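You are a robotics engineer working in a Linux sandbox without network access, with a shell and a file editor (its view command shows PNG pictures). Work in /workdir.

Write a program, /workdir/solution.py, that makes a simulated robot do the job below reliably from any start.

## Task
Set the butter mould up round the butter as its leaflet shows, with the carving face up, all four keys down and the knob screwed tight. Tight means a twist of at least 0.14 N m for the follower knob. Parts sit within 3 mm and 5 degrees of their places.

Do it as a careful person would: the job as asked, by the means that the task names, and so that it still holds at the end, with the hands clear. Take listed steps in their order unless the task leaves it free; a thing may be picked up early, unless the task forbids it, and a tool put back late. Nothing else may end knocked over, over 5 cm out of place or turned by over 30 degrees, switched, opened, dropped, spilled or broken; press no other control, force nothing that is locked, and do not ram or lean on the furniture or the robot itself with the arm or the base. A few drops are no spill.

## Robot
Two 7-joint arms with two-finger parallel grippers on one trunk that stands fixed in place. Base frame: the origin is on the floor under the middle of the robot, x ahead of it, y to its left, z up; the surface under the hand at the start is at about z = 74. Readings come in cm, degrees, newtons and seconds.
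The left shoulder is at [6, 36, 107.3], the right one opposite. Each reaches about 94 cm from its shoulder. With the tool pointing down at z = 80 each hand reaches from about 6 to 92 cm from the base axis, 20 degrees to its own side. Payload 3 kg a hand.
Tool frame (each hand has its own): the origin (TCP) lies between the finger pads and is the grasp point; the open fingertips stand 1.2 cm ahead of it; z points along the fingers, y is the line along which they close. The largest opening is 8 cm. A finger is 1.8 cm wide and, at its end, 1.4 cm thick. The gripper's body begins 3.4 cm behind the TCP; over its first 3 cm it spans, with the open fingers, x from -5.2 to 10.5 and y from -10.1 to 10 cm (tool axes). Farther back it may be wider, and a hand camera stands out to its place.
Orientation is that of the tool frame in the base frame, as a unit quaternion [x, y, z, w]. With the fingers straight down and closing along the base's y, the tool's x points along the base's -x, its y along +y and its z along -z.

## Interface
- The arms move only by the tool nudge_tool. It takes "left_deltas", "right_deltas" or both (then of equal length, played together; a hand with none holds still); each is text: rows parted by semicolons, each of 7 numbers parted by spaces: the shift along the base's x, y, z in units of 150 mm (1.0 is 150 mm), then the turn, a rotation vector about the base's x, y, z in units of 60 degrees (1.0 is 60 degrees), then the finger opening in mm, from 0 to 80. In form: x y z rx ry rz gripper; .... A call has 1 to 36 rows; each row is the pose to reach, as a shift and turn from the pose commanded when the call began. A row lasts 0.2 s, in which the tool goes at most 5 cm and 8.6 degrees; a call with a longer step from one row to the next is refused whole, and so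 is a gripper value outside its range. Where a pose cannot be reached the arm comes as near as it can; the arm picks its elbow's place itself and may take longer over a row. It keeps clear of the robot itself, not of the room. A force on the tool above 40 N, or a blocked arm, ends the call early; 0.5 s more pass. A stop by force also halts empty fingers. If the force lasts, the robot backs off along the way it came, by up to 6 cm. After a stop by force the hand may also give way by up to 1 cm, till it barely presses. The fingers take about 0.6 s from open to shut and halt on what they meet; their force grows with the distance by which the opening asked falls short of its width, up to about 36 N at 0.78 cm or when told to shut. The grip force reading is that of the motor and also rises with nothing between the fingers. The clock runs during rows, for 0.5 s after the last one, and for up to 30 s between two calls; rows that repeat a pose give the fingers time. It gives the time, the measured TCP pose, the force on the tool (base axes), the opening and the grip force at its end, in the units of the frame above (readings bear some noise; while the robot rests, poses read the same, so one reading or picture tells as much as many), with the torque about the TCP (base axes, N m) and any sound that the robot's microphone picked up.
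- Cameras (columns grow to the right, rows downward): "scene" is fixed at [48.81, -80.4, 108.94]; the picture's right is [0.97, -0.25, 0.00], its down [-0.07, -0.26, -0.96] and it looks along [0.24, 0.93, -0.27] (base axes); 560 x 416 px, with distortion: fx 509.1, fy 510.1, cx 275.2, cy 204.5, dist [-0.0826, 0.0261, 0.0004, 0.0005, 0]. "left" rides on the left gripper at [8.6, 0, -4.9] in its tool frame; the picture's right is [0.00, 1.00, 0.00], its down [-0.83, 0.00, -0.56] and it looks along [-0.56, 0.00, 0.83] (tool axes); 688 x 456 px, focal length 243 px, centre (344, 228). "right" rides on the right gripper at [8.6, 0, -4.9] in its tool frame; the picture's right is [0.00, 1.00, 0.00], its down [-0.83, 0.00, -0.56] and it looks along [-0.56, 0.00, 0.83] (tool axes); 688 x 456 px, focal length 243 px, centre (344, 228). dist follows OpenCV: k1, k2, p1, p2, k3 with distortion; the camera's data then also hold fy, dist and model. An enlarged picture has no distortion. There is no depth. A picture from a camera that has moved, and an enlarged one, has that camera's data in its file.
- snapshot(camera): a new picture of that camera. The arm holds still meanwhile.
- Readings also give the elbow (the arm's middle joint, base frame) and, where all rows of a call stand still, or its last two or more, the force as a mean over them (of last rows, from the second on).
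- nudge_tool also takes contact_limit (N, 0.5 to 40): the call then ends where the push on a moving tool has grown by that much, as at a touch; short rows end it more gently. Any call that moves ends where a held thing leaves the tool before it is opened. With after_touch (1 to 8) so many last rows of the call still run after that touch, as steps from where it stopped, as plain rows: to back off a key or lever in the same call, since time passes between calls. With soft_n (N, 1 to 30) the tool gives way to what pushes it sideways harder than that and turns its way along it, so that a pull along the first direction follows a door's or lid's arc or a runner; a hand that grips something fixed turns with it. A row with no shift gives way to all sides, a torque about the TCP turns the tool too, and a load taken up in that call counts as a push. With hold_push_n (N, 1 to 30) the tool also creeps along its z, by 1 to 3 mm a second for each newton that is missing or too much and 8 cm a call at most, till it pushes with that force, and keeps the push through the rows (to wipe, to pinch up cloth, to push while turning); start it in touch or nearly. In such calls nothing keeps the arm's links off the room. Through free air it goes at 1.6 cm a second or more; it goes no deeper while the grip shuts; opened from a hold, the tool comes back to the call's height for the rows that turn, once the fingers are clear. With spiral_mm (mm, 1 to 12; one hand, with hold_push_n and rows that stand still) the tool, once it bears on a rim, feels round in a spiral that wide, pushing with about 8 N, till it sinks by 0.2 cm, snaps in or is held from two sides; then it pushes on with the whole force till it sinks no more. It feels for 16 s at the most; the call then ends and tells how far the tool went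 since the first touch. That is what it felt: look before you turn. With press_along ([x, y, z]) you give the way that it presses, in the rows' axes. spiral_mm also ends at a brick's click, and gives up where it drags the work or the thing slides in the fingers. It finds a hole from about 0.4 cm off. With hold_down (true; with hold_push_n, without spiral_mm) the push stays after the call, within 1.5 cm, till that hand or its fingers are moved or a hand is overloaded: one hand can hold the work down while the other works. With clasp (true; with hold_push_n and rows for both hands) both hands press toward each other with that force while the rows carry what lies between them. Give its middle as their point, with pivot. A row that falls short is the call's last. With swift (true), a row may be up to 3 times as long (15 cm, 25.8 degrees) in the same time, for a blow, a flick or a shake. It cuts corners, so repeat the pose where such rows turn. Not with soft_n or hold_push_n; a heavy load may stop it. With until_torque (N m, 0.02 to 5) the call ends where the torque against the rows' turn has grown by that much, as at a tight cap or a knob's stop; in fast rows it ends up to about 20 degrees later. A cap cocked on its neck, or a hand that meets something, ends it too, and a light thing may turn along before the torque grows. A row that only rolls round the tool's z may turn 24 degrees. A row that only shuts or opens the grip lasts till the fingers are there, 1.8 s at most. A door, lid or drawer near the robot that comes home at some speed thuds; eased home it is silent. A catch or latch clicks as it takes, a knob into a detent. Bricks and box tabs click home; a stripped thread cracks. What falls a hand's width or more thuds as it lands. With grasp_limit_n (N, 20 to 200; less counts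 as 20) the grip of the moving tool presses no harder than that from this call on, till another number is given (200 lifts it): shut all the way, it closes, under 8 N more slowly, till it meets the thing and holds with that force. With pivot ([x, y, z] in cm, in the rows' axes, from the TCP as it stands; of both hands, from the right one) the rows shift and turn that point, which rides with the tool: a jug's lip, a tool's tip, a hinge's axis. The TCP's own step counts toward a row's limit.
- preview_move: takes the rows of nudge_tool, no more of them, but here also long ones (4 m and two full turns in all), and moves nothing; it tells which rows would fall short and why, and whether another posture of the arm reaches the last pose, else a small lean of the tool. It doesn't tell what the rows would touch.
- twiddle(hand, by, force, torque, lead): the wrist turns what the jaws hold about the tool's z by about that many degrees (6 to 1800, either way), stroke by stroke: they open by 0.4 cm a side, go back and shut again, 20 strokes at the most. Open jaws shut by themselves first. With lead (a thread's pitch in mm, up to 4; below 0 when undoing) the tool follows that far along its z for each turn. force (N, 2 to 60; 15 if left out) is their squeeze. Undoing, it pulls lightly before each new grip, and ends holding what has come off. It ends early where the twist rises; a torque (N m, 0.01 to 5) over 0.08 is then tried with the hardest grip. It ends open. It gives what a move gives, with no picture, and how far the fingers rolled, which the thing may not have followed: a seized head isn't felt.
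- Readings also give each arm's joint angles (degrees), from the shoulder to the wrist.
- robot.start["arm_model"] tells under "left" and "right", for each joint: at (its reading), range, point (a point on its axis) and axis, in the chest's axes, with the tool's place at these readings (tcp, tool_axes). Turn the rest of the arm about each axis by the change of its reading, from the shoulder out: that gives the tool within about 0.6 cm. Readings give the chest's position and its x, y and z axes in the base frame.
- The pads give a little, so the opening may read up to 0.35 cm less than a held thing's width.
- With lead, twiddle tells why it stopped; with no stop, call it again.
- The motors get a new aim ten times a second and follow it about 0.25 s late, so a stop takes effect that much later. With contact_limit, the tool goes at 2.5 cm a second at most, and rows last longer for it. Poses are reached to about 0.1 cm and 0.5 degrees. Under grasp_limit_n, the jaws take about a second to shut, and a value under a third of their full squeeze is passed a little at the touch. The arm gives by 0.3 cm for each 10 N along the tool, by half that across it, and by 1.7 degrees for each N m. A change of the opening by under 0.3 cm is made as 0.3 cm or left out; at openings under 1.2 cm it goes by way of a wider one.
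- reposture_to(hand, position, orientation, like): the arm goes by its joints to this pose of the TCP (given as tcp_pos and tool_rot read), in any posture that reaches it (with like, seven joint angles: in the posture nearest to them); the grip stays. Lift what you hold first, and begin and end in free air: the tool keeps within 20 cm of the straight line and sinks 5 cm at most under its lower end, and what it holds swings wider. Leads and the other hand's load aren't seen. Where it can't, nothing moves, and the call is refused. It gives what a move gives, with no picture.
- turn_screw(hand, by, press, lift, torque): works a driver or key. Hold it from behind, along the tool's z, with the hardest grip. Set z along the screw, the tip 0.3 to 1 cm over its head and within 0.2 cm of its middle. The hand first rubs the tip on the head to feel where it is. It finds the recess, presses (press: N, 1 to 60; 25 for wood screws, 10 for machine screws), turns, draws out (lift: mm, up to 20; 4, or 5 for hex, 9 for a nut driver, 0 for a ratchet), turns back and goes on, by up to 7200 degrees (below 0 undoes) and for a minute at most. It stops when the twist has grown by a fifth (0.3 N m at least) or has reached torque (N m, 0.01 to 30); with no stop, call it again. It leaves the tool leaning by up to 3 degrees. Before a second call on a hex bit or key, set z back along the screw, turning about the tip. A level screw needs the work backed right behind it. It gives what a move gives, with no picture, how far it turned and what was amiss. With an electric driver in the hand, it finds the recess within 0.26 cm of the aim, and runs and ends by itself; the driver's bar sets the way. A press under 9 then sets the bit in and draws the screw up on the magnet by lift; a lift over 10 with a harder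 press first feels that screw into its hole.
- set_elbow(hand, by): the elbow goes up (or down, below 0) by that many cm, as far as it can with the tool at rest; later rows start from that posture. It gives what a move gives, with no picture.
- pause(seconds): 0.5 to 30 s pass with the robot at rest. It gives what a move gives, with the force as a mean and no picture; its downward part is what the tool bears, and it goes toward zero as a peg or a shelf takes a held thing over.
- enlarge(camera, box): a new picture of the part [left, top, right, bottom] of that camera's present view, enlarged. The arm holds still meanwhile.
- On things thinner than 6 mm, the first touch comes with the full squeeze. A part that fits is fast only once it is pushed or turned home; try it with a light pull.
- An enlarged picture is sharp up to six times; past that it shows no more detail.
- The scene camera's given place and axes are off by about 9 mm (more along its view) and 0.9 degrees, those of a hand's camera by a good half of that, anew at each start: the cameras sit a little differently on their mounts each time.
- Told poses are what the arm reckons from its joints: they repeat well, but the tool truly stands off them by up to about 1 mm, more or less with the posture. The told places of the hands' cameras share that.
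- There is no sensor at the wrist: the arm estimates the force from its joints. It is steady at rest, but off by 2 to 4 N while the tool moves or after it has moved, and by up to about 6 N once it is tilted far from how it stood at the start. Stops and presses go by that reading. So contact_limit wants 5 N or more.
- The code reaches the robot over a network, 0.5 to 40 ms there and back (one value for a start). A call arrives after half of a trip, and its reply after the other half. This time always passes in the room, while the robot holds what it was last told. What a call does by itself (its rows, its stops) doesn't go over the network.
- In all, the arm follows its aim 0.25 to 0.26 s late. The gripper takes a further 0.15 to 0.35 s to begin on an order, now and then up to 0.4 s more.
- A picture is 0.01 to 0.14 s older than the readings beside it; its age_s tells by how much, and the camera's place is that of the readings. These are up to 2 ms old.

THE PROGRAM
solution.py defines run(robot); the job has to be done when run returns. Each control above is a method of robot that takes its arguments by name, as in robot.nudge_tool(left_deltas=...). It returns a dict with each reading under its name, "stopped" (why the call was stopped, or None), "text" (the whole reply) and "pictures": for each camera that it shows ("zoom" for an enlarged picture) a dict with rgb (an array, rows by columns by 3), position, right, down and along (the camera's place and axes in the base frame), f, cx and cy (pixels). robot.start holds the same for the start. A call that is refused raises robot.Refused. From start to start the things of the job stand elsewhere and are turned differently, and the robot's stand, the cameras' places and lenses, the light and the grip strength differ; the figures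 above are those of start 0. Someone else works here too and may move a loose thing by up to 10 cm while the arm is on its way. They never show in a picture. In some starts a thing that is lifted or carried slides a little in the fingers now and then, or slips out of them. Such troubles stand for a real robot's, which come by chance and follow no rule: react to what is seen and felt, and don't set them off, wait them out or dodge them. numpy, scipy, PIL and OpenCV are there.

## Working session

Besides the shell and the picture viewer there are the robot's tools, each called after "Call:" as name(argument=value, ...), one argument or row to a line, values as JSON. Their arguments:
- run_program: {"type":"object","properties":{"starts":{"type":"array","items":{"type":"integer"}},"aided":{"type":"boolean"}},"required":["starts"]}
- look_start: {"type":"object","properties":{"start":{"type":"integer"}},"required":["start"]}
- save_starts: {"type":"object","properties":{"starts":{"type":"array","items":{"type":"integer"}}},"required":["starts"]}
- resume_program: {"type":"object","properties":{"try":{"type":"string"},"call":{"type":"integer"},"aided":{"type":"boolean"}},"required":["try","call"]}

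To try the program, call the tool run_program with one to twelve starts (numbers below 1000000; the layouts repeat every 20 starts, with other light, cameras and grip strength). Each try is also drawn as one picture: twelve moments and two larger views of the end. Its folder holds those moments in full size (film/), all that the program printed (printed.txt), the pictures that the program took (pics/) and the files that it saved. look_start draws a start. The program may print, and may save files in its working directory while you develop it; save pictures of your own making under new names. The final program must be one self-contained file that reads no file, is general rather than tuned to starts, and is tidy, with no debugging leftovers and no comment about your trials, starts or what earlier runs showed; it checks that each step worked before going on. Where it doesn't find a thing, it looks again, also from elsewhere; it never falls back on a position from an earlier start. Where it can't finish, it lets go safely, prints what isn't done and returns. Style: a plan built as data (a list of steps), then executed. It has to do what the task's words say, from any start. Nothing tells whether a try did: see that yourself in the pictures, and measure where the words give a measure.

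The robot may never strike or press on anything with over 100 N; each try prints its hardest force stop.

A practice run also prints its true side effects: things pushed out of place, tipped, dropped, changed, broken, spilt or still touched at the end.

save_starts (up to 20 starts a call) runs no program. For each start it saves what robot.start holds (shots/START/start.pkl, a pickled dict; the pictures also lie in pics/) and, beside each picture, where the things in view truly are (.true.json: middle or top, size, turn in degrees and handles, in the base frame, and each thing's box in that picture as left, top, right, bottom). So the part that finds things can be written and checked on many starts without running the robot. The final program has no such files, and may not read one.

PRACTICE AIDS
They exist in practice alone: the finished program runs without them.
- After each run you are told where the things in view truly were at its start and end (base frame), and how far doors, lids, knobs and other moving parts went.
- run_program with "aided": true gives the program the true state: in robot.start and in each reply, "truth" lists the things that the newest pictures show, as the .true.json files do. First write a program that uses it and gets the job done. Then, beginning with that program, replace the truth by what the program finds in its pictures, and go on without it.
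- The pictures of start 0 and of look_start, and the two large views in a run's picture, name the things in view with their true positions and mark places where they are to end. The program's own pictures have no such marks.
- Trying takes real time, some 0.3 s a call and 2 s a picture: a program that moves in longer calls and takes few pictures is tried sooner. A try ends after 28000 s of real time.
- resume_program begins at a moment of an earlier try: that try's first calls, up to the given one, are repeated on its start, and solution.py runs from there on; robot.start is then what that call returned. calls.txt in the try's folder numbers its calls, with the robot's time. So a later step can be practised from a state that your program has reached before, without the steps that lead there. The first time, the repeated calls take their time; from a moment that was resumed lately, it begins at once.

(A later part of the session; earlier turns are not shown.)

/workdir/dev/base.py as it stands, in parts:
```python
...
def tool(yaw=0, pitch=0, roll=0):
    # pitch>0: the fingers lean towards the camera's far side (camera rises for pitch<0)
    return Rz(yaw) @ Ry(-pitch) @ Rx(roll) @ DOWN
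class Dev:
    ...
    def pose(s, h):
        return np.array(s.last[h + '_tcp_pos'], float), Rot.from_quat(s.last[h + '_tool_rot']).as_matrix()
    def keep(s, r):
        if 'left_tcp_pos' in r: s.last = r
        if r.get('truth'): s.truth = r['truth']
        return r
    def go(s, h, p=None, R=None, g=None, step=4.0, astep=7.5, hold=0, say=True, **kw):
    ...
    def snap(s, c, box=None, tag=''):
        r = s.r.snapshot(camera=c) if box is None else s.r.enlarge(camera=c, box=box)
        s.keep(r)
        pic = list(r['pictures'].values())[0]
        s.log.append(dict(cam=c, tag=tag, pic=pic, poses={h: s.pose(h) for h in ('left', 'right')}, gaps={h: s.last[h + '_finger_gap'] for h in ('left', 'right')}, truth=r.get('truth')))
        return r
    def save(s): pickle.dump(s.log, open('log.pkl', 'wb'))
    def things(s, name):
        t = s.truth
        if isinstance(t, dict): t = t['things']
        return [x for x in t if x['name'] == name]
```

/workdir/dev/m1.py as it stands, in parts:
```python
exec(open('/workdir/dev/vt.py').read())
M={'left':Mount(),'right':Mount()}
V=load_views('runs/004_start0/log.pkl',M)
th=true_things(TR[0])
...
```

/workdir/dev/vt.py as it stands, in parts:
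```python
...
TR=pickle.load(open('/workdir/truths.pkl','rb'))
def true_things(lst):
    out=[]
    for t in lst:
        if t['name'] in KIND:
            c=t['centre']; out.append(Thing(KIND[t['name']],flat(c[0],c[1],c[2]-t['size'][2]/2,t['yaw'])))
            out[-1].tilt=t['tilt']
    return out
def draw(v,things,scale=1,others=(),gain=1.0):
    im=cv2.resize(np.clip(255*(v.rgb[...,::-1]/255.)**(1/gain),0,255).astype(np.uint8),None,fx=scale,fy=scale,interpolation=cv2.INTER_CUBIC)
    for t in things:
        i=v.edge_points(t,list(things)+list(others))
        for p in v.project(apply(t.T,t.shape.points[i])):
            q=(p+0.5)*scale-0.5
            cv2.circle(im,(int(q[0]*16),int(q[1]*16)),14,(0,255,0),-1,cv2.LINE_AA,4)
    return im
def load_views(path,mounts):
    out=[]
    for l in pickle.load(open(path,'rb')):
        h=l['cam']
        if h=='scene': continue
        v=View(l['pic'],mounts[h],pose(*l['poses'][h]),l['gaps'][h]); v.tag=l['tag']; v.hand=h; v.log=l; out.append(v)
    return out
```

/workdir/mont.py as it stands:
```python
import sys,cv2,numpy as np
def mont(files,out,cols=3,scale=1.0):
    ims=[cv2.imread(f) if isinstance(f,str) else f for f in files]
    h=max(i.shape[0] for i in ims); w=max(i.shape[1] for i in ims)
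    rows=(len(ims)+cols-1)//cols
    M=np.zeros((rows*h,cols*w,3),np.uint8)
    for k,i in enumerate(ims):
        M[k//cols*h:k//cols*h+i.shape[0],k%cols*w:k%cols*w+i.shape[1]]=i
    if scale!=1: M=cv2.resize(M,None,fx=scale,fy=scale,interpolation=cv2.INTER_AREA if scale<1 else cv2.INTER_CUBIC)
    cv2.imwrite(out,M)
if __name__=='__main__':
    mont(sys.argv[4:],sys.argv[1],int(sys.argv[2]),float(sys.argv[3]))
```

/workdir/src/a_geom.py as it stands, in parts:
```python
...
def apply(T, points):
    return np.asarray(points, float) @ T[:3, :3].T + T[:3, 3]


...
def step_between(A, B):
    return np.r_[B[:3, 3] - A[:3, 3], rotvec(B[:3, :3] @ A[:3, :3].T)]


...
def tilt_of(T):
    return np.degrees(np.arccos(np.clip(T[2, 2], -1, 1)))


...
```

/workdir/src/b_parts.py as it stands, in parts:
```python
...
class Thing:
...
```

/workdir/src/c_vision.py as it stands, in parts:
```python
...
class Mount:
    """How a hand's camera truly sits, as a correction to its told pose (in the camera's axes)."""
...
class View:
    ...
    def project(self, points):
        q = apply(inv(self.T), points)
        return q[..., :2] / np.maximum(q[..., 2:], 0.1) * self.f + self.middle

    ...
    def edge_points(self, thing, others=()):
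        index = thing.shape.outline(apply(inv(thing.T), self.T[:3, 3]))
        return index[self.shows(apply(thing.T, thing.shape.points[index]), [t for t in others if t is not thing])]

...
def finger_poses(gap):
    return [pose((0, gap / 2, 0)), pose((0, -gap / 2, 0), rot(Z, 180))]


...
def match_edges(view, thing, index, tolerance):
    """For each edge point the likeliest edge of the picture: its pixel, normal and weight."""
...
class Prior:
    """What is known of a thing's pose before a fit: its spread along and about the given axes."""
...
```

View /workdir/v/a.png

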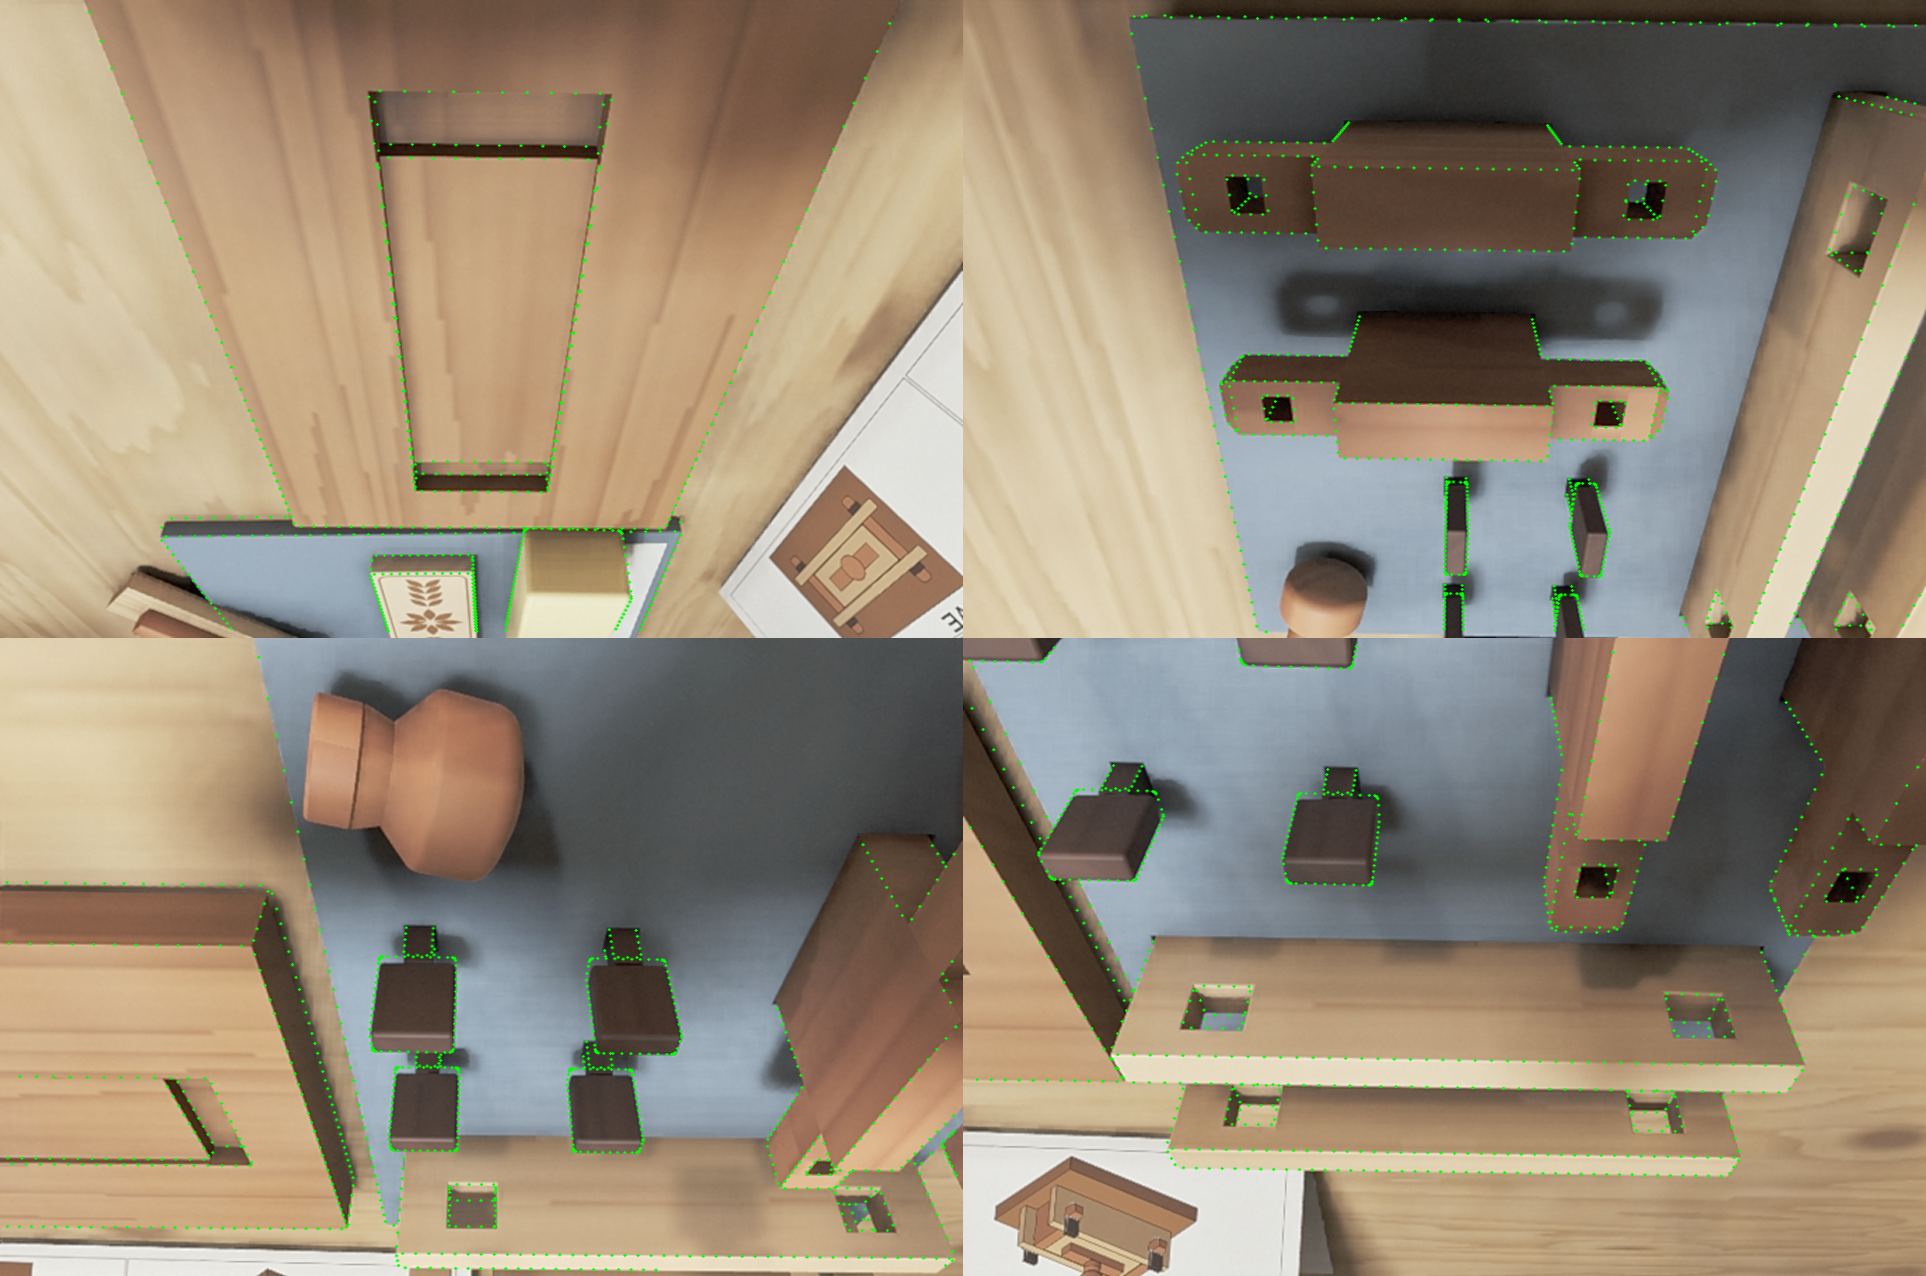

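```bash
cd /workdir
cat > dev/e3.py <<'E'
def run(robot):
    d = Dev(robot)
    rng = np.random.default_rng(0)
    d.go('right', [62, -8, 95], tool(0))
    P, R = d.pose('right')
    for i in range(14):
        dp = rng.normal(0, 0.08, 3) * (i % 2 or 5); dw = rng.normal(0, 0.3, 3) * (i > 7)
        p0, R0 = d.pose('right')
        r = d.keep(robot.nudge_tool(right_deltas=' '.join('%.5f' % v for v in np.r_[dp / 15, dw / 60, 80])))
        p1, R1 = d.pose('right'); P = P + dp; R = Rot.from_rotvec(dw, degrees=True).as_matrix() @ R
        print('ask', dp.round(2), dw.round(2), 'step err', (p1 - p0 - dp).round(2), 'sum err', (p1 - P).round(2), Rot.from_matrix(R1 @ R.T).as_rotvec(degrees=True).round(2))
    d.go('right', [55, -25, 100], tool(0))
    def look(tgt, yaw, dist, pitch, tag, boxes=([264, 175, 424, 281],)):
        R = tool(yaw, pitch)
        cam = np.array([8.6, 0, -4.9]); al = np.array([-0.56, 0, 0.83])
        p = np.array(tgt) - R @ (cam + al * dist)
        d.go('right', p + [0, 0, 0], R, say=False)
        d.snap('right', None, tag)
        for b in boxes: d.snap('right', b, tag + 'z')
    def show(tag, top, yaw0, dist, dz, yaws, boxes=([264, 175, 424, 281],)):
        d.go('left', [top[0], top[1], 93]); d.snap('left', None, tag + 'own'); d.snap('left', [172, 160, 516, 388], tag + 'ownz')
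        for y in yaws:
            d.go('left', [50, 12, 95], tool(y))
            look([50, 12, 95 - dz], 90, dist, 45, tag, boxes)
        d.go('left', [top[0], top[1], 93], tool(yaw0))
    d.go('right', [50, -20, 100], tool(90, 45))
    # key
    d.go('left', [66.0, 15.9, 90], tool(-1), 36)
    d.go('left', [66.0, 15.9, 79.6], tool(-1), contact_limit=8)
    d.go('left', g=0, hold=2)
    show('key', [66.0, 15.9], -1, 22, 2.0, (0, -45, -90))
    d.go('left', [66.0, 15.9, 82]); d.snap('left', [172, 160, 516, 388], 'keyownz')
    d.go('left', [66.0, 15.9, 79.6], contact_limit=8)
    d.go('left', g=36, hold=2)
    d.go('left', [66.0, 15.9, 93])
    # end
    d.go('left', [65.6, 28.4, 90], tool(-1), 36)
    d.go('left', [65.6, 28.4, 81.3], tool(-1), contact_limit=8)
    d.go('left', g=0, hold=2)
    show('end', [65.6, 28.4], -1, 24, 2.5, (0, -45, -80), ([244, 162, 444, 294],))
    d.go('left', [65.6, 28.4, 83.5]); d.snap('left', [172, 160, 516, 388], 'endownz')
    d.go('left', [65.6, 28.4, 81.3], contact_limit=8)
    d.go('left', g=36, hold=2)
    d.go('left', [65.6, 28.4, 93])
    # side
    d.go('left', [77.6, 25.3, 92], tool(-91), 36)
    d.go('left', [77.6, 25.3, 81.0], tool(-91), contact_limit=8)
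    d.go('left', g=0, hold=2)
    show('side', [77.6, 25.3], -91, 26, 3.0, (0, -25), ([224, 148, 464, 308], [370, 180, 490, 260]))
    d.go('left', [77.6, 25.3, 83.5])
    d.go('left', [77.6, 25.3, 81.0], contact_limit=8)
    d.go('left', g=36, hold=2)
    d.go('left', [77.6, 25.3, 93]); d.go('left', [55, 35, 100], tool(0))
    # sole
    d.go('right', [74.6, -0.9, 90], tool(0), 50)
    d.go('right', [74.6, -0.9, 79], tool(0), 50)
    d.go('right', [74.6, -0.9, 77], tool(0), 50, contact_limit=6)
    p, R = d.pose('right')
    for k in range(4):
        p, R = d.pose('right')
        d.go('right', p + [-3, 0, 0], R, step=0.5, hold_push_n=12)
        print(d.things('mould sole'))
    p, R = d.pose('right')
    d.go('right', p + [0, 0, 15], R)
    d.snap('right')
    d.save()
E
cat dev/base.py dev/e3.py > solution.py; sed -i "s/, 'pics', list(r.get('pictures', {})), \[l for l in r\['text'\].split('\\\\n') if not l.startswith(('left_', 'right_', 't:', 'chest'))\]/, [l for l in r['text'].split('\\\\n') if not l.startswith(('left_', 'right_', 't:', 'chest', 'left joints', 'right joints'))]/" dev/base.py; cat dev/base.py dev/e3.py > solution.py; grep -n "if say" solution.py | cut -c200-
```

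```text
[h + '_finger_gap'], r[h + '_grip_force'], 'stop', r['stopped'], [l for l in r['text'].split('\n') if not l.startswith(('left_', 'right_', 't:', 'chest', 'left joints', 'right joints'))])
```

Call:
run_program(
  starts=[0],
  aided=true,
)

```text
start 0: the program ran to its end; ended at 111 s after 96 calls; force stops 0; side effects: none; picture: runs/006_start0/film.png
truly, at the start (base frame, cm): mould sole middle [74.6, -0.9, 75.4], turned -90.0 degrees; mould end middle [65.7, 34.4, 78.5], turned -91.0 degrees; mould side middle [77.6, 25.3, 78.0], turned -91.0 degrees; mould end middle [65.6, 28.4, 78.5], turned -91.0 degrees; mould side middle [83.1, 25.2, 78.0], turned -91.0 degrees; mould key middle [71.1, 21.8, 77.2], turned -91.0 degrees; mould key middle [71.0, 15.8, 77.2], turned -91.0 degrees; mould key middle [66.1, 21.9, 77.2], turned -91.0 degrees; mould key middle [66.0, 15.9, 77.2], turned -91.0 degrees; carved print plate middle [71.3, -25.4, 75.8], turned -89.0 degrees; butter block middle [79.2, -21.8, 77.4], turned -93.0 degrees; mould follower middle [56.5, -28.2, 76.8], turned -39.0 degrees; follower knob middle [60.2, 16.2, 77.6], turned 74.0 degrees; mould rack middle [71.1, 25.3, 74.9], turned -91.0 degrees; mould parts board middle [71.3, -25.4, 74.6], turned -89.0 degrees
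truly, at the end (base frame, cm): mould sole middle [64.7, -0.8, 75.4], turned -90.0 degrees; mould end middle [65.7, 34.4, 78.5], turned -91.0 degrees; mould side middle [77.6, 25.3, 78.0], turned -91.0 degrees; mould end middle [65.6, 28.4, 78.5], turned -91.0 degrees; mould side middle [83.1, 25.2, 78.0], turned -91.0 degrees; mould key middle [71.1, 21.8, 77.2], turned -91.0 degrees; mould key middle [71.0, 15.8, 77.2], turned -91.0 degrees; mould key middle [66.1, 21.9, 77.2], turned -91.0 degrees; mould key middle [66.0, 15.8, 77.2], turned -91.0 degrees; carved print plate middle [71.3, -25.4, 75.8], turned -89.0 degrees; butter block middle [79.2, -21.8, 77.4], turned -93.0 degrees; mould follower middle [56.5, -28.2, 76.8], turned -39.0 degrees; follower knob middle [60.4, 16.2, 77.6], turned 13.0 degrees; mould rack middle [71.1, 25.3, 74.9], turned -91.0 degrees; mould parts board middle [71.3, -25.4, 74.6], turned -89.0 degrees; striped shirt middle [72.2, 54.6, 77.0], its own corners (two of the hem, then the upper outer ends) [[73.3, 51.4, 74.9], [74.0, 54.0, 74.1], [80.8, 60.4, 74.1], [62.2, 51.9, 74.2]], the middle of its top edge [70.5, 58.9, 74.2], 21% lying open
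-0.04, 0.01] gap 1.39 35.9 stop None []
left t 92.6 at [77.59 25.36 81.05] err [ 0.01 -0.01  0.01] [-0.08 -0.08 -0.24] F [0.4, 0.2, 0.0] T [-0.05, 0.01, 0.02] gap 3.58 0.0 stop None []
left t 93.7 at [77.57 25.26 93.07] err [-0.03 -0.04  0.07] [0. 0. 0.] F [1.0, 0.7, -2.7] T [-0.06, 0.12, -0.02] gap 3.58 0.1 stop None []
left t 96.9 at [54.99 34.97 99.95] err [-0.01 -0.03 -0.05] [-0.23 -0.11  0.34] F [0.8, 0.5, -1.5] T [-0.06, 0.07, 0.01] gap 3.58 0.0 stop None []
right t 100.2 at [74.58 -0.89 89.99] err [-0.02  0.01 -0.01] [-0.34 -0.11  0.  ] F [0.8, 1.8, -1.6] T [-0.28, -0.13, -0.01] gap 5.0 0.0 stop None []
right t 101.5 at [74.61 -0.96 78.91] err [ 0.01 -0.06 -0.09] [0.23 0.   0.11] F [-0.1, 1.3, -1.4] T [-0.2, -0.19, 0.21] gap 5.0 0.0 stop None []
right t 102.9 at [74.65 -0.85 77.75] err [0.05 0.05 0.75] [ 0.11 -0.11 -0.23] F [-0.5, 0.3, -0.5] T [-0.14, -0.32, 0.18] gap 5.0 0.1 stop stopped in row 1 (right hand): the force on the tool changed by as much as was asked; the commanded pose now lies on the row's line, as far along as the tool got ["stopped in row 1 (right hand): the force on the tool changed by as much as was asked; the commanded pose now lies on the row's line, as far along as the tool got"]
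right t 104.7 at [72.14 -0.91 77.73] err [ 0.49 -0.06 -0.02] [-0.12 -0.69  0.11] F [11.6, 0.1, 11.1] T [-0.3, 0.07, 0.33] gap 5.0 0.0 stop None []
[{'name': 'mould sole', 'centre': [74.2, -0.9, 75.4], 'size': [24.0, 18.4, 2.8], 'yaw': -90.0, 'tilt': 0, 'foot_top_z': [74.0, 76.8]}]
right t 106.4 at [69.14 -0.79 77.75] err [0.   0.12 0.02] [ 0.11 -0.    0.  ] F [12.9, 1.0, 11.1] T [-0.21, 0.01, 0.12] gap 5.0 0.3 stop None []
[{'name': 'mould sole', 'centre': [71.3, -0.8, 75.4], 'size': [24.0, 18.4, 2.8], 'yaw': -90.0, 'tilt': 0, 'foot_top_z': [74.0, 76.8]}]
right t 108.2 at [65.94 -0.85 77.76] err [-0.2  -0.06  0.01] [-0.11  0.34 -0.12] F [6.7, 1.6, 12.6] T [-0.37, 0.15, 0.08] gap 5.0 0.1 stop None []
[{'name': 'mould sole', 'centre': [68.0, -0.8, 75.4], 'size': [24.0, 18.4, 2.8], 'yaw': -90.0, 'tilt': 0, 'foot_top_z': [74.0, 76.8]}]
right t 109.9 at [62.84 -0.79 77.73] err [-0.1   0.06 -0.03] [ 0.    0.11 -0.  ] F [4.0, 1.6, 11.0] T [-0.19, -0.05, 0.2] gap 4.99 0.2 stop None []
[{'name': 'mould sole', 'centre': [64.9, -0.7, 75.4], 'size': [24.0, 18.4, 2.8], 'yaw': -90.0, 'tilt': 0, 'foot_top_z': [74.0, 76.8]}]
right t 111.3 at [62.59 -0.85 91.89] err [-0.25 -0.06 -0.84] [0.12 0.23 0.  ] F [0.5, -0.5, -0.1] T [0.0, -0.09, 0.18] gap 5.0 0.1 stop None []
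```

```bash
cd /workdir; cut -c1-190 runs/006_start0/printed.txt | sed -n '2,50p' | grep -v "F \[.*gap 7.99"; python3 mont.py v/a.png 4 0.7 $(ls runs/006_start0/pics/*zoom.png | head -16)
```

```text
ask [ 0.05 -0.05  0.26] [ 0. -0.  0.] step err [-0.05  0.01  0.05] sum err [-0.05  0.01  0.05] [ 0.   -0.11  0.  ]
ask [ 0.1   0.08 -0.06] [-0. -0.  0.] step err [ 0.06  0.   -0.05] sum err [0.01 0.02 0.  ] [ 0.   -0.11  0.  ]
ask [-0.93 -0.09 -0.5 ] [-0. -0. -0.] step err [-0.06 -0.01 -0.01] sum err [-0.05  0.   -0.01] [ 0.   -0.11  0.  ]
ask [ 0.03  0.08 -0.01] [ 0. -0.  0.] step err [0.06 0.02 0.04] sum err [0.   0.02 0.03] [ 0.   -0.11  0.  ]
ask [ 0.36  0.04 -0.3 ] [-0. -0.  0.] step err [-0.03 -0.05 -0.07] sum err [-0.03 -0.03 -0.04] [ 0.   -0.11  0.  ]
ask [-0.08 -0.02 -0.01] [0. 0. 0.] step err [0.07 0.03 0.02] sum err [ 0.04  0.   -0.02] [ 0.   -0.11  0.  ]
ask [-0.26 -0.05  0.31] [ 0. -0.  0.] step err [-0.02 -0.04  0.05] sum err [ 0.02 -0.04  0.03] [ 0.   -0.11  0.  ]
ask [0.11 0.06 0.02] [-0.  0.  0.] step err [-0.08  0.05 -0.  ] sum err [-0.05  0.01  0.02] [ 0.   -0.11  0.  ]
ask [0.72 0.53 0.14] [-0.36 -0.    0.2 ] step err [ 0.05 -0.05  0.02] sum err [-0.   -0.04  0.04] [-0.1   0.12 -0.2 ]
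ask [-0.1   0.03  0.03] [ 0.21 -0.36 -0.2 ] step err [ 0.    0.04 -0.04] sum err [-0.  0. -0.] [ 0.04 -0.22  0.  ]
ask [-0.17 -0.47  0.7 ] [-0.15  0.1  -0.08] step err [0.05 0.01 0.05] sum err [0.05 0.01 0.05] [ 0.19 -0.32 -0.03]
ask [0.13 0.11 0.05] [-0.66  0.02  0.21] step err [ 0.   -0.02 -0.03] sum err [ 0.06 -0.01  0.02] [ 0.05 -0.22 -0.12]
ask [ 0.4  -0.25  0.73] [-0.4  -0.2   0.28] step err [-0.07  0.02  0.04] sum err [-0.02  0.01  0.06] [-0.13 -0.24  0.06]
ask [0.   0.16 0.02] [-0.19 -0.11 -0.33] step err [ 0.04 -0.05 -0.01] sum err [ 0.02 -0.04  0.06] [ 0.06 -0.14 -0.08]
left t 19.1 at [66.   15.88 89.98] err [ 0.   -0.02 -0.02] [ 0.    0.   -0.03] F [0.0, 0.7, -2.0] T [-0.08, -0.06, -0.08] gap 3.6 0.1 stop None []
left t 23.8 at [65.98 15.92 79.62] err [-0.02  0.02  0.02] [-0.   -0.11  0.08] F [0.5, 0.2, -0.3] T [0.04, 0.02, -0.02] gap 3.6 0.1 stop None []
left t 25.4 at [65.98 15.92 79.63] err [0.   0.   0.01] [0. 0. 0.] F [0.5, 0.3, -0.1] T [0.05, 0.03, -0.02] gap 2.12 35.6 stop None []
left t 26.7 at [65.95 15.89 92.95] err [-0.05 -0.01 -0.05] [ 0.   -0.   -0.11] F [0.9, -0.2, -1.3] T [0.08, -0.04, 0.05] gap 2.12 35.8 stop None []
left t 28.4 at [49.99 12.09 94.95] err [-0.01  0.09 -0.05] [0.   0.46 0.23] F [-0.1, 0.4, -2.2] T [-0.04, -0.01, -0.01] gap 2.12 35.9 stop None []
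left t 32.0 at [50.05 11.98 95.01] err [ 0.05 -0.02  0.01] [-0.04 -0.11 -0.03] F [0.8, -1.0, -0.9] T [0.03, 0.08, -0.01] gap 2.12 35.9 stop None []
left t 34.8 at [50.02 12.02 94.99] err [ 0.02  0.02 -0.01] [-0.08  0.08  0.16] F [-0.5, 0.5, -0.9] T [-0.04, -0.12, -0.05] gap 2.12 36.0 stop None []
left t 38.6 at [65.94 15.94 92.98] err [-0.06  0.04 -0.02] [ 0.    0.   -0.03] F [-0.4, 1.2, -2.2] T [-0.19, -0.03, -0.04] gap 2.12 35.8 stop None []
left t 39.7 at [66.04 15.84 82.04] err [ 0.04 -0.06  0.04] [-0.   -0.23 -0.11] F [-0.4, 0.5, -1.8] T [-0.14, -0.12, 0.0] gap 2.12 36.2 stop None []
left t 41.7 at [65.99 15.85 79.62] err [-0.01 -0.05  0.02] [-0.    0.11  0.57] F [-0.5, 0.4, 0.1] T [0.04, -0.2, 0.04] gap 2.12 35.8 stop stopped in row 1 (left hand): the force on the tool 
left t 43.0 at [65.99 15.85 79.61] err [ 0.    0.   -0.01] [0. 0. 0.] F [-0.6, 0.2, -1.2] T [0.0, -0.19, 0.03] gap 3.64 0.2 stop None []
left t 44.3 at [65.95 15.96 92.95] err [-0.05  0.06 -0.05] [0. 0. 0.] F [0.7, 0.9, -2.2] T [-0.01, 0.09, -0.03] gap 3.64 0.1 stop None []
left t 45.7 at [65.64 28.33 90.07] err [ 0.04 -0.07  0.07] [ 0.    0.34 -0.26] F [0.0, -0.6, -1.2] T [0.07, -0.05, -0.04] gap 3.64 0.1 stop None []
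left t 49.8 at [65.61 28.41 81.3 ] err [0.01 0.01 0.  ] [-0.   -0.11 -0.26] F [-0.4, -0.2, -2.1] T [0.04, -0.02, -0.03] gap 3.64 0.0 stop None []
left t 51.3 at [65.61 28.41 81.31] err [0.   0.   0.01] [0. 0. 0.] F [-0.3, -0.1, -2.3] T [0.07, -0.02, -0.03] gap 1.76 36.2 stop None []
left t 52.4 at [65.57 28.49 92.97] err [-0.03  0.09 -0.03] [0.12 0.11 0.  ] F [0.6, -0.5, -2.9] T [0.16, 0.16, 0.04] gap 1.76 35.8 stop None []
left t 54.3 at [49.98 11.96 94.96] err [-0.02 -0.04 -0.04] [-0.11  0.11  0.23] F [0.0, 1.0, -1.4] T [-0.15, 0.17, 0.01] gap 1.76 35.6 stop None []
left t 57.1 at [49.99 11.91 95.04] err [-0.01 -0.09  0.04] [-0.19 -0.17  0.23] F [1.0, -0.1, -1.0] T [0.04, 0.09, -0.16] gap 1.76 36.3 stop None []
left t 59.6 at [50.01 11.98 95.03] err [ 0.01 -0.02  0.03] [ 0.09 -0.07 -0.18] F [0.0, -0.1, -2.6] T [0.03, 0.07, -0.21] gap 1.76 36.2 stop None []
left t 63.2 at [65.62 28.34 93.05] err [ 0.02 -0.06  0.05] [-0.   -0.46 -0.38] F [-0.6, -0.2, -1.8] T [-0.09, -0.03, -0.1] gap 1.76 36.5 stop None []
left t 64.4 at [65.52 28.39 83.42] err [-0.08 -0.01 -0.08] [-0.11  0.   -0.  ] F [-0.3, -0.1, -0.6] T [-0.03, -0.04, -0.12] gap 1.76 36.4 stop None []
left t 65.8 at [65.57 28.44 81.32] err [-0.03  0.04  0.02] [ 0.    0.11 -0.  ] F [0.4, -0.3, -1.6] T [0.02, 0.08, -0.1] gap 1.76 35.8 stop None []
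left t 67.3 at [65.59 28.44 81.31] err [ 0.02  0.   -0.01] [0.12 0.34 0.34] F [0.5, -0.8, -1.4] T [0.05, 0.1, -0.1] gap 3.56 0.2 stop None []
left t 68.5 at [65.56 28.43 93.04] err [-0.04  0.03  0.04] [0. 0. 0.] F [0.2, 0.7, -1.3] T [0.1, -0.01, -0.1] gap 3.56 0.1 stop None []
left t 71.5 at [77.61 25.28 91.98] err [ 0.01 -0.02 -0.02] [ 0.08  0.08 -0.13] F [-0.9, -0.8, -1.9] T [0.13, -0.07, -0.05] gap 3.56 0.1 stop None []
left t 76.4 at [77.68 25.3  81.  ] err [0.08 0.   0.  ] [0.08 0.08 0.03] F [-0.2, -0.1, -1.1] T [0.04, -0.15, -0.05] gap 3.56 0.1 stop None []
left t 77.9 at [77.68 25.31 81.  ] err [0.   0.01 0.  ] [ 0.08 -0.08  0.16] F [-0.2, 0.1, -1.1] T [-0.01, -0.13, -0.01] gap 1.39 35.3 stop None []
left t 79.4 at [77.58 25.3  92.98] err [-0.02  0.   -0.02] [-0.    0.   -0.08] F [0.9, -0.1, -1.3] T [0.13, 0.04, -0.02] gap 1.39 35.6 stop None []
left t 82.7 at [49.93 12.04 94.96] err [-0.07  0.04 -0.04] [ 0.   -0.11 -0.11] F [1.4, 0.5, -2.9] T [0.01, 0.11, -0.18] gap 1.39 36.1 stop None []
left t 84.9 at [50.03 11.96 95.02] err [ 0.03 -0.04  0.02] [-0.02 -0.11  0.51] F [-0.4, -0.4, -2.9] T [0.16, -0.08, -0.2] gap 1.39 36.1 stop None []
left t 88.2 at [77.6  25.27 93.01] err [ 0.   -0.03  0.01] [-0.24  0.08  0.35] F [-0.1, 0.1, -2.5] T [0.05, -0.13, -0.12] gap 1.39 36.5 stop None []
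left t 89.5 at [77.58 25.32 83.41] err [-0.02  0.02 -0.09] [ 0.16 -0.   -0.  ] F [-0.6, 0.0, -2.7] T [-0.13, -0.05, 0.03] gap 1.39 36.0 stop None []
left t 91.0 at [77.58 25.37 81.04] err [-0.02  0.07  0.04] [0. 0. 0.] F [0.1, 0.4, -1.3] T [-0.07, -0.04, 0.01] gap 1.39 35.9 stop None []
```

View /workdir/v/a.png

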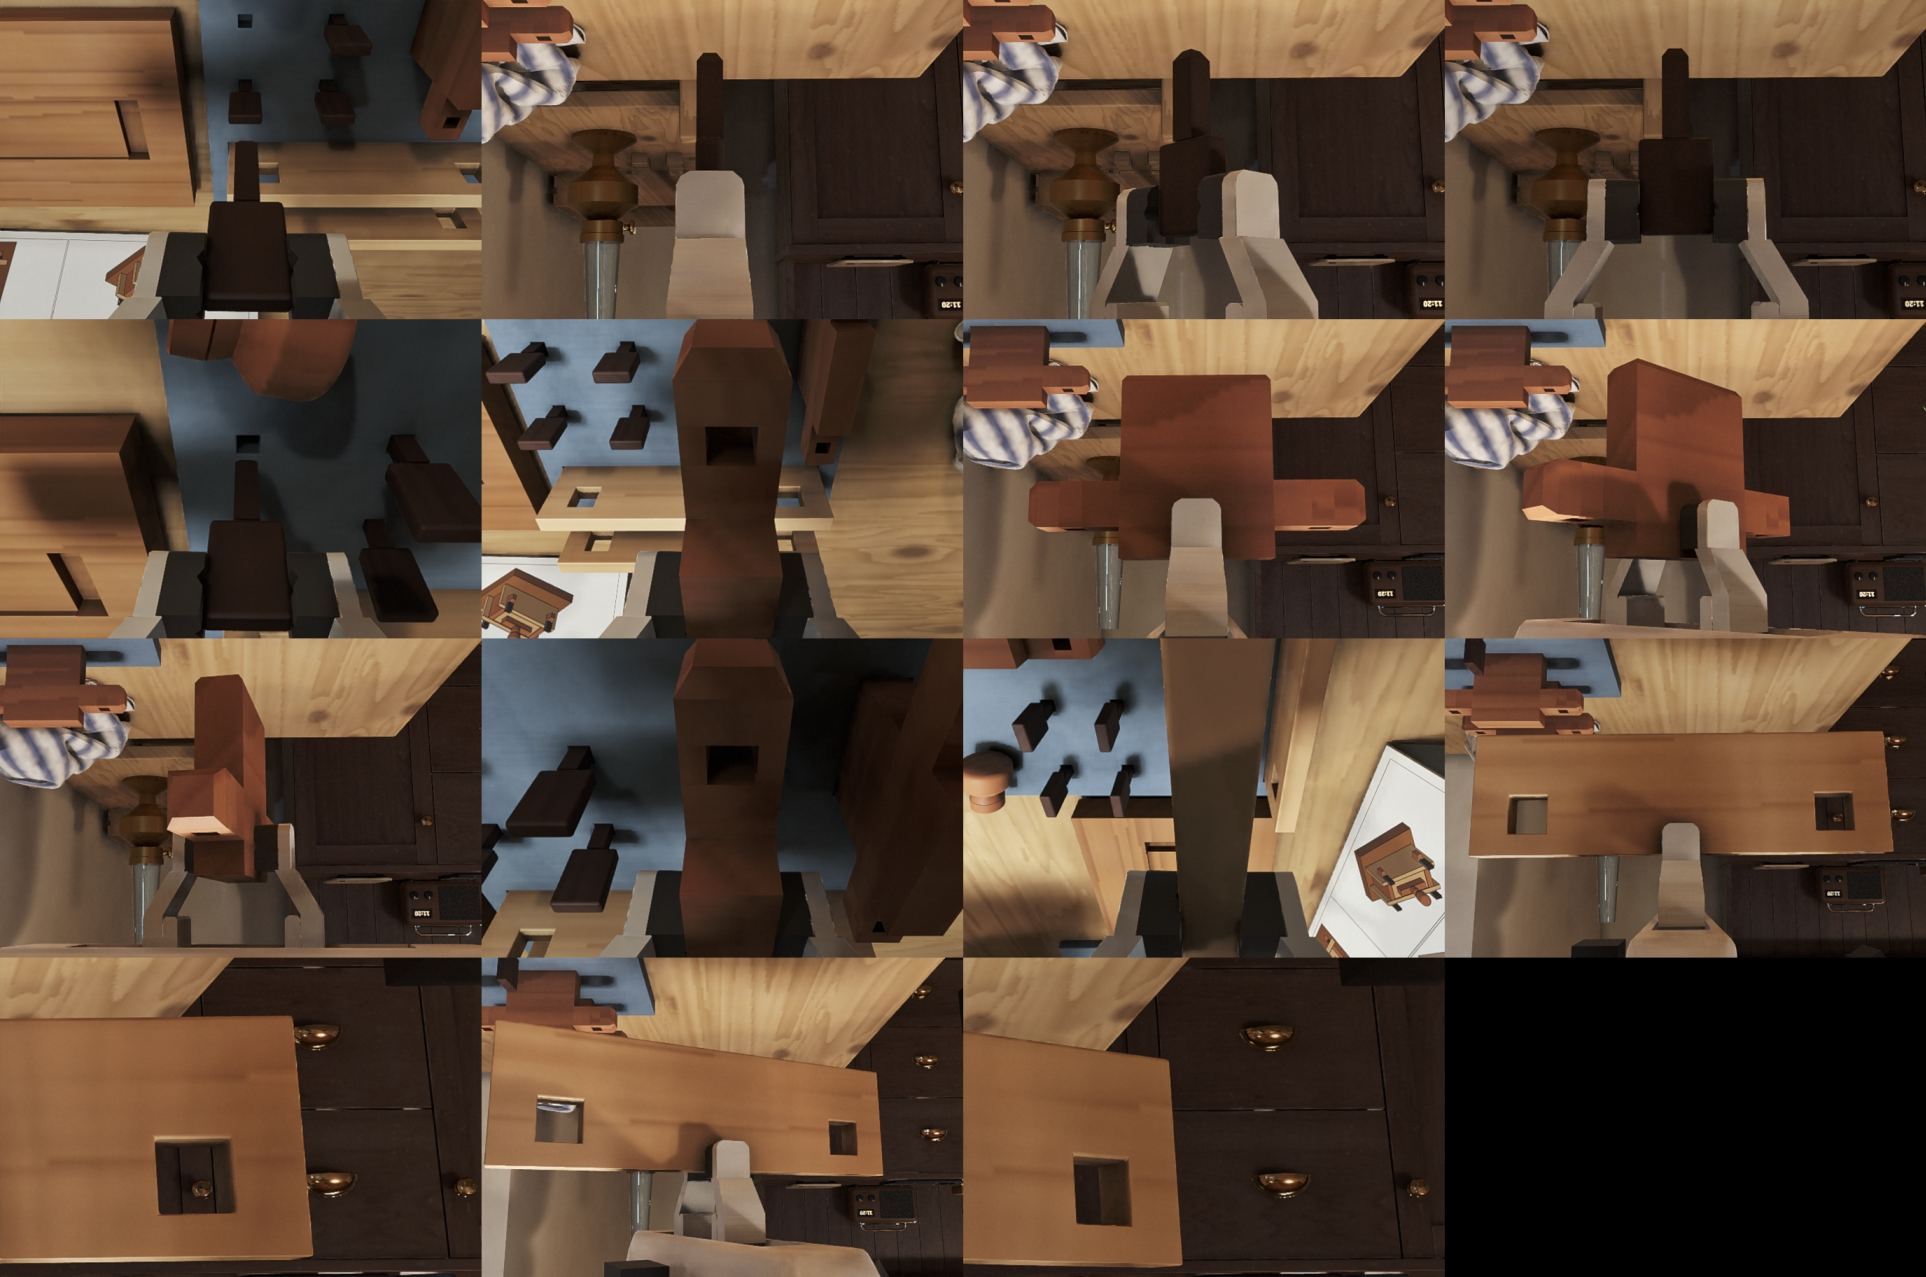

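```bash
cd /workdir
cat > dev/m2.py <<'E'
exec(open('/workdir/dev/vt.py').read())
M={'left':Mount(),'right':Mount()}
M['left'].error=np.array([-0.184,-0.361,0.501,-0.06,-0.199,-0.257]); M['right'].error=np.array([0.24,0.039,0.203,-0.151,0.149,0.371])
V=[v for v in load_views('runs/004_start0/log.pkl',M) if v.tag.endswith('z')]
W=load_views('runs/006_start0/log.pkl',M)
th=true_things(TR[0])
fol=[t for t in th if t.kind=='follower'][0]
best=None
fv=[v for v in V if v.tag=='folz']
for ax in range(0,360,60):
    fol.T=pose((56.5,-28.2,75.2),rot([np.cos(np.radians(ax)),np.sin(np.radians(ax)),0],10)@rot(Z,-39))
    s=fit(fv,{fol:Prior(fol.T,1,10)},th,(0.8,0.6,0.4,0.2,0.1,0.05))[fol]
    print(ax,s,fol.p,tilt_of(fol.T))
    if best is None or s[0]>best[0]: best=(s[0],fol.T)
fol.T=best[1]
use=[t for t in th if t.kind not in('knob',)]
pri={t:Prior(t.T,(0.1,0.1,0.05),(0.1,0.1,1)) for t in use}; pri[fol]=Prior(fol.T,1,5)
fit(V,pri,th,(0.2,0.1,0.05),True)
obs=[(v,t,th) for v in V for t in use]
ims=[]
for v in W:
    if v.hand=='right' and v.tag in('keyz','endz','sidez'):
        k=v.tag[:-1]; L=pose(*v.log['poses']['left'])
        T=L@{'key':pose((0,0,5.2),rot(X,180)@rot(Z,90)),'end':pose((0,0,6.5),rot(X,180)@rot(Z,90)),'side':pose((0,0,6.2),rot(X,180))}[k]
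        t=Thing(k,T)
        fingers=[Thing('key',L@F) for F in finger_poses(v.log['gaps']['left'])]
        for f in fingers: f.shape=FINGER
        s=fit([v],{t:Prior(T,0.15,1)},fingers,(0.2,0.1,0.05,0.02))
        print(k,s[t],step_between(T,t.T)); obs.append((v,t,fingers)); ims.append((v,t,fingers))
pickle.dump(obs,open('/tmp/obs.pkl','wb'))
def dims(kind):
    ob=[o for o in obs if o[1].kind==kind]
    keys={}; rows=[]
    tid={}
    for v,t,oth in ob:
        i=v.edge_points(t,oth); sh=t.shape
        i=i[(np.abs(sh.tangents[i]).max(1)>0.999)]
        if not len(i): continue
        px,nm,w,sg=match_edges(v,t,i,0.07)
        P=apply(t.T,sh.points[i]); q=apply(inv(v.T),P); miss=np.sum((px-v.project(P))*nm,1)
        pull=np.c_[nm,-np.sum(nm*q[:,:2],1)/q[:,2]]*v.f/q[:,2:]
        loc=pull@v.T[:3,:3].T@t.T[:3,:3]
        b=tid.setdefault((v,t),len(tid))
        for j,ii in enumerate(i):
            r={}
            for a in range(3):
                if abs(sh.tangents[ii,a])<0.5:
                    val=sh.points[ii,a]
                    if sh.smooth[ii]:
                        key=('xyz'[a]+'round',round(abs(val)*2)/2 if a<2 else round(val))
                    else: key=('xyz'[a],round(abs(val),2))
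                    r[keys.setdefault(key,len(keys))]=loc[j,a]*(np.sign(val) if a<2 else 1)
            rows.append((r,b,np.r_[loc[j],np.radians(np.cross(sh.points[ii],loc[j]))],miss[j],w[j]))
    n=len(keys); A=np.zeros((len(rows),n+6*len(tid))); y=np.array([r[3] for r in rows]); w0=np.array([r[4] for r in rows])
    for j,(r,b,Jp,_,_) in enumerate(rows):
        for k,val in r.items(): A[j,k]=val
        A[j,n+6*b:n+6*b+6]=Jp
    x=np.zeros(A.shape[1]); pr=np.r_[np.full(n,1/0.1**2),np.tile([1/0.012**2]*3+[1/0.05**2]*3,len(tid))]
    for it in range(15):
        w=w0/(1+((y-A@x)/max(0.6,2.5-it*0.3))**2)**2
        H=A.T@(A*w[:,None])+np.diag(pr); x=np.linalg.solve(H,A.T@(w*y))
    C=np.linalg.inv(H)
    print(kind,'; '.join('%s %.2f%+.3f(%.3f)'%(k[0],k[1],x[j],C[j,j]**.5) for k,j in sorted(keys.items())))
for k in ('sole','end','side','key','plate','butter','follower','rack','board'): dims(k)
def crop(v,t,oth,s=2.5):
    im=draw(v,[t],s,oth,gain=1.8); p=v.project(apply(t.T,t.shape.corners))*s
    c=((p.min(0)+p.max(0))/2).astype(int); c=np.clip(c,[480,320],[im.shape[1]-480,im.shape[0]-320]); return im[c[1]-320:c[1]+320,c[0]-480:c[0]+480]
mont([crop(*ims[2]),crop(*ims[3],2),crop(*ims[5],2),crop(fv[1],fol,th,2)],'v/a.png',2)
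E
python3 dev/m2.py
```

```text
0 (np.float64(0.7054897668510066), np.float64(423.2861023549817)) [ 56.682 -28.21   75.28 ] 10.03841374128568
60 (np.float64(0.704052699190004), np.float64(423.2861023549817)) [ 56.682 -28.211  75.28 ] 10.034734540344767
120 (np.float64(0.7027321701806746), np.float64(423.2861023549817)) [ 56.682 -28.21   75.28 ] 10.034776914559997
180 (np.float64(0.702258698335311), np.float64(423.2861023549817)) [ 56.682 -28.21   75.28 ] 10.031690955489696
240 (np.float64(0.7043366354408244), np.float64(423.2861023549817)) [ 56.682 -28.21   75.28 ] 10.03913983731012
300 (np.float64(0.7026901647419224), np.float64(423.2861023549817)) [ 56.682 -28.21   75.28 ] 10.042582524553861
key (np.float64(0.7562846773470262), np.float64(31.672223567521304)) [-0.105  0.026  0.008 -0.009 -0.207 -0.082]
key (np.float64(0.6006171830138747), np.float64(64.93829411142852)) [-0.139  0.01  -0.002  0.056 -0.301  0.02 ]
key (np.float64(0.6206586431697376), np.float64(59.401838594637866)) [-0.123 -0.021  0.049 -0.085 -0.309  0.017]
end (np.float64(0.7846841712758071), np.float64(182.80680216553748)) [-0.128 -0.088  0.084  0.483  0.02   0.108]
end (np.float64(0.7194409863789737), np.float64(203.2353735941089)) [-0.133 -0.077  0.079  0.291 -0.092  0.145]
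end (np.float64(0.7489710353502876), np.float64(176.23537359410892)) [-0.137 -0.095  0.052  0.146 -0.036  0.226]
side (np.float64(0.7961260352589964), np.float64(201.0)) [-0.14  -0.035  0.044  0.381 -0.12   0.275]
side (np.float64(0.6093221318875991), np.float64(86.5)) [-0.167 -0.01   0.042 -0.145 -0.178  0.189]
side (np.float64(0.7357354218885174), np.float64(192.2)) [-0.144  0.043  0.063 -0.042 -0.052  0.337]
side (np.float64(0.7023762912504258), np.float64(82.5)) [-0.138  0.084  0.047 -0.196  0.052  0.529]
sole x 6.95+0.034(0.006); x 8.85-0.024(0.006); x 12.00+0.008(0.005); y 3.05-0.048(0.004); y 9.20+0.006(0.004); z 0.00-0.050(0.014); z 1.80+0.062(0.013); z 2.50-0.002(0.012); z 2.80+0.001(0.007)
end x 0.45-0.029(0.004); x 0.60+0.016(0.009); x 0.90+0.007(0.002); y 3.00+0.000(0.003); y 4.40+0.074(0.006); y 5.30+0.015(0.006); y 6.20-0.003(0.005); y 6.60-0.007(0.005); z 0.00+0.114(0.009); z 4.40+0.000(0.006); z 4.70-0.022(0.014); z 5.90+0.011(0.009); z 6.20+0.004(0.005); z 7.40-0.001(0.005)
side x 6.95-0.060(0.007); x 8.85+0.036(0.007); x 10.80-0.013(0.005); y 0.70+0.017(0.003); z 0.00+0.011(0.006); z 3.35-0.067(0.007); z 5.25+0.092(0.010); z 6.40+0.001(0.004)
key x 0.20-0.004(0.066); x 0.40+0.004(0.004); xround 1.00-0.020(0.003); y 0.20-0.007(0.070); y 0.40-0.005(0.004); yround 0.50-0.024(0.003); z 0.00-0.004(0.031); z 2.60+0.038(0.029); zround 3.00+0.074(0.011); zround 5.00+0.032(0.051); zround 6.00+0.034(0.007)
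plate x 6.90+0.020(0.006); y 2.90+0.030(0.004); z 0.00+0.037(0.010); z 1.20-0.067(0.009)
butter xround 6.00+0.002(0.100); xround 6.50+0.009(0.009); yround 2.50-0.019(0.009); zround 0.00+0.016(0.017); zround 4.00-0.016(0.017)
follower x 6.85+0.009(0.007); xround 0.00-0.006(0.067); xround 0.50-0.016(0.035); xround 4.50+0.074(0.034); y 2.90+0.013(0.005); yround 0.00-0.020(0.066); yround 0.50+0.031(0.053); yround 1.00+0.003(0.014); z 0.00+0.060(0.021); z 1.20-0.034(0.015); zround 1.00-0.000(0.093); zround 2.00+0.034(0.076); zround 3.00-0.015(0.023)
rack x 12.50+0.002(0.006); y 14.50-0.000(0.008); z 0.00+0.112(0.021); z 1.80-0.006(0.012)
board x 9.00-0.004(0.006); y 14.50+0.002(0.009); z 0.00+0.193(0.014); z 1.20-0.005(0.009)
```

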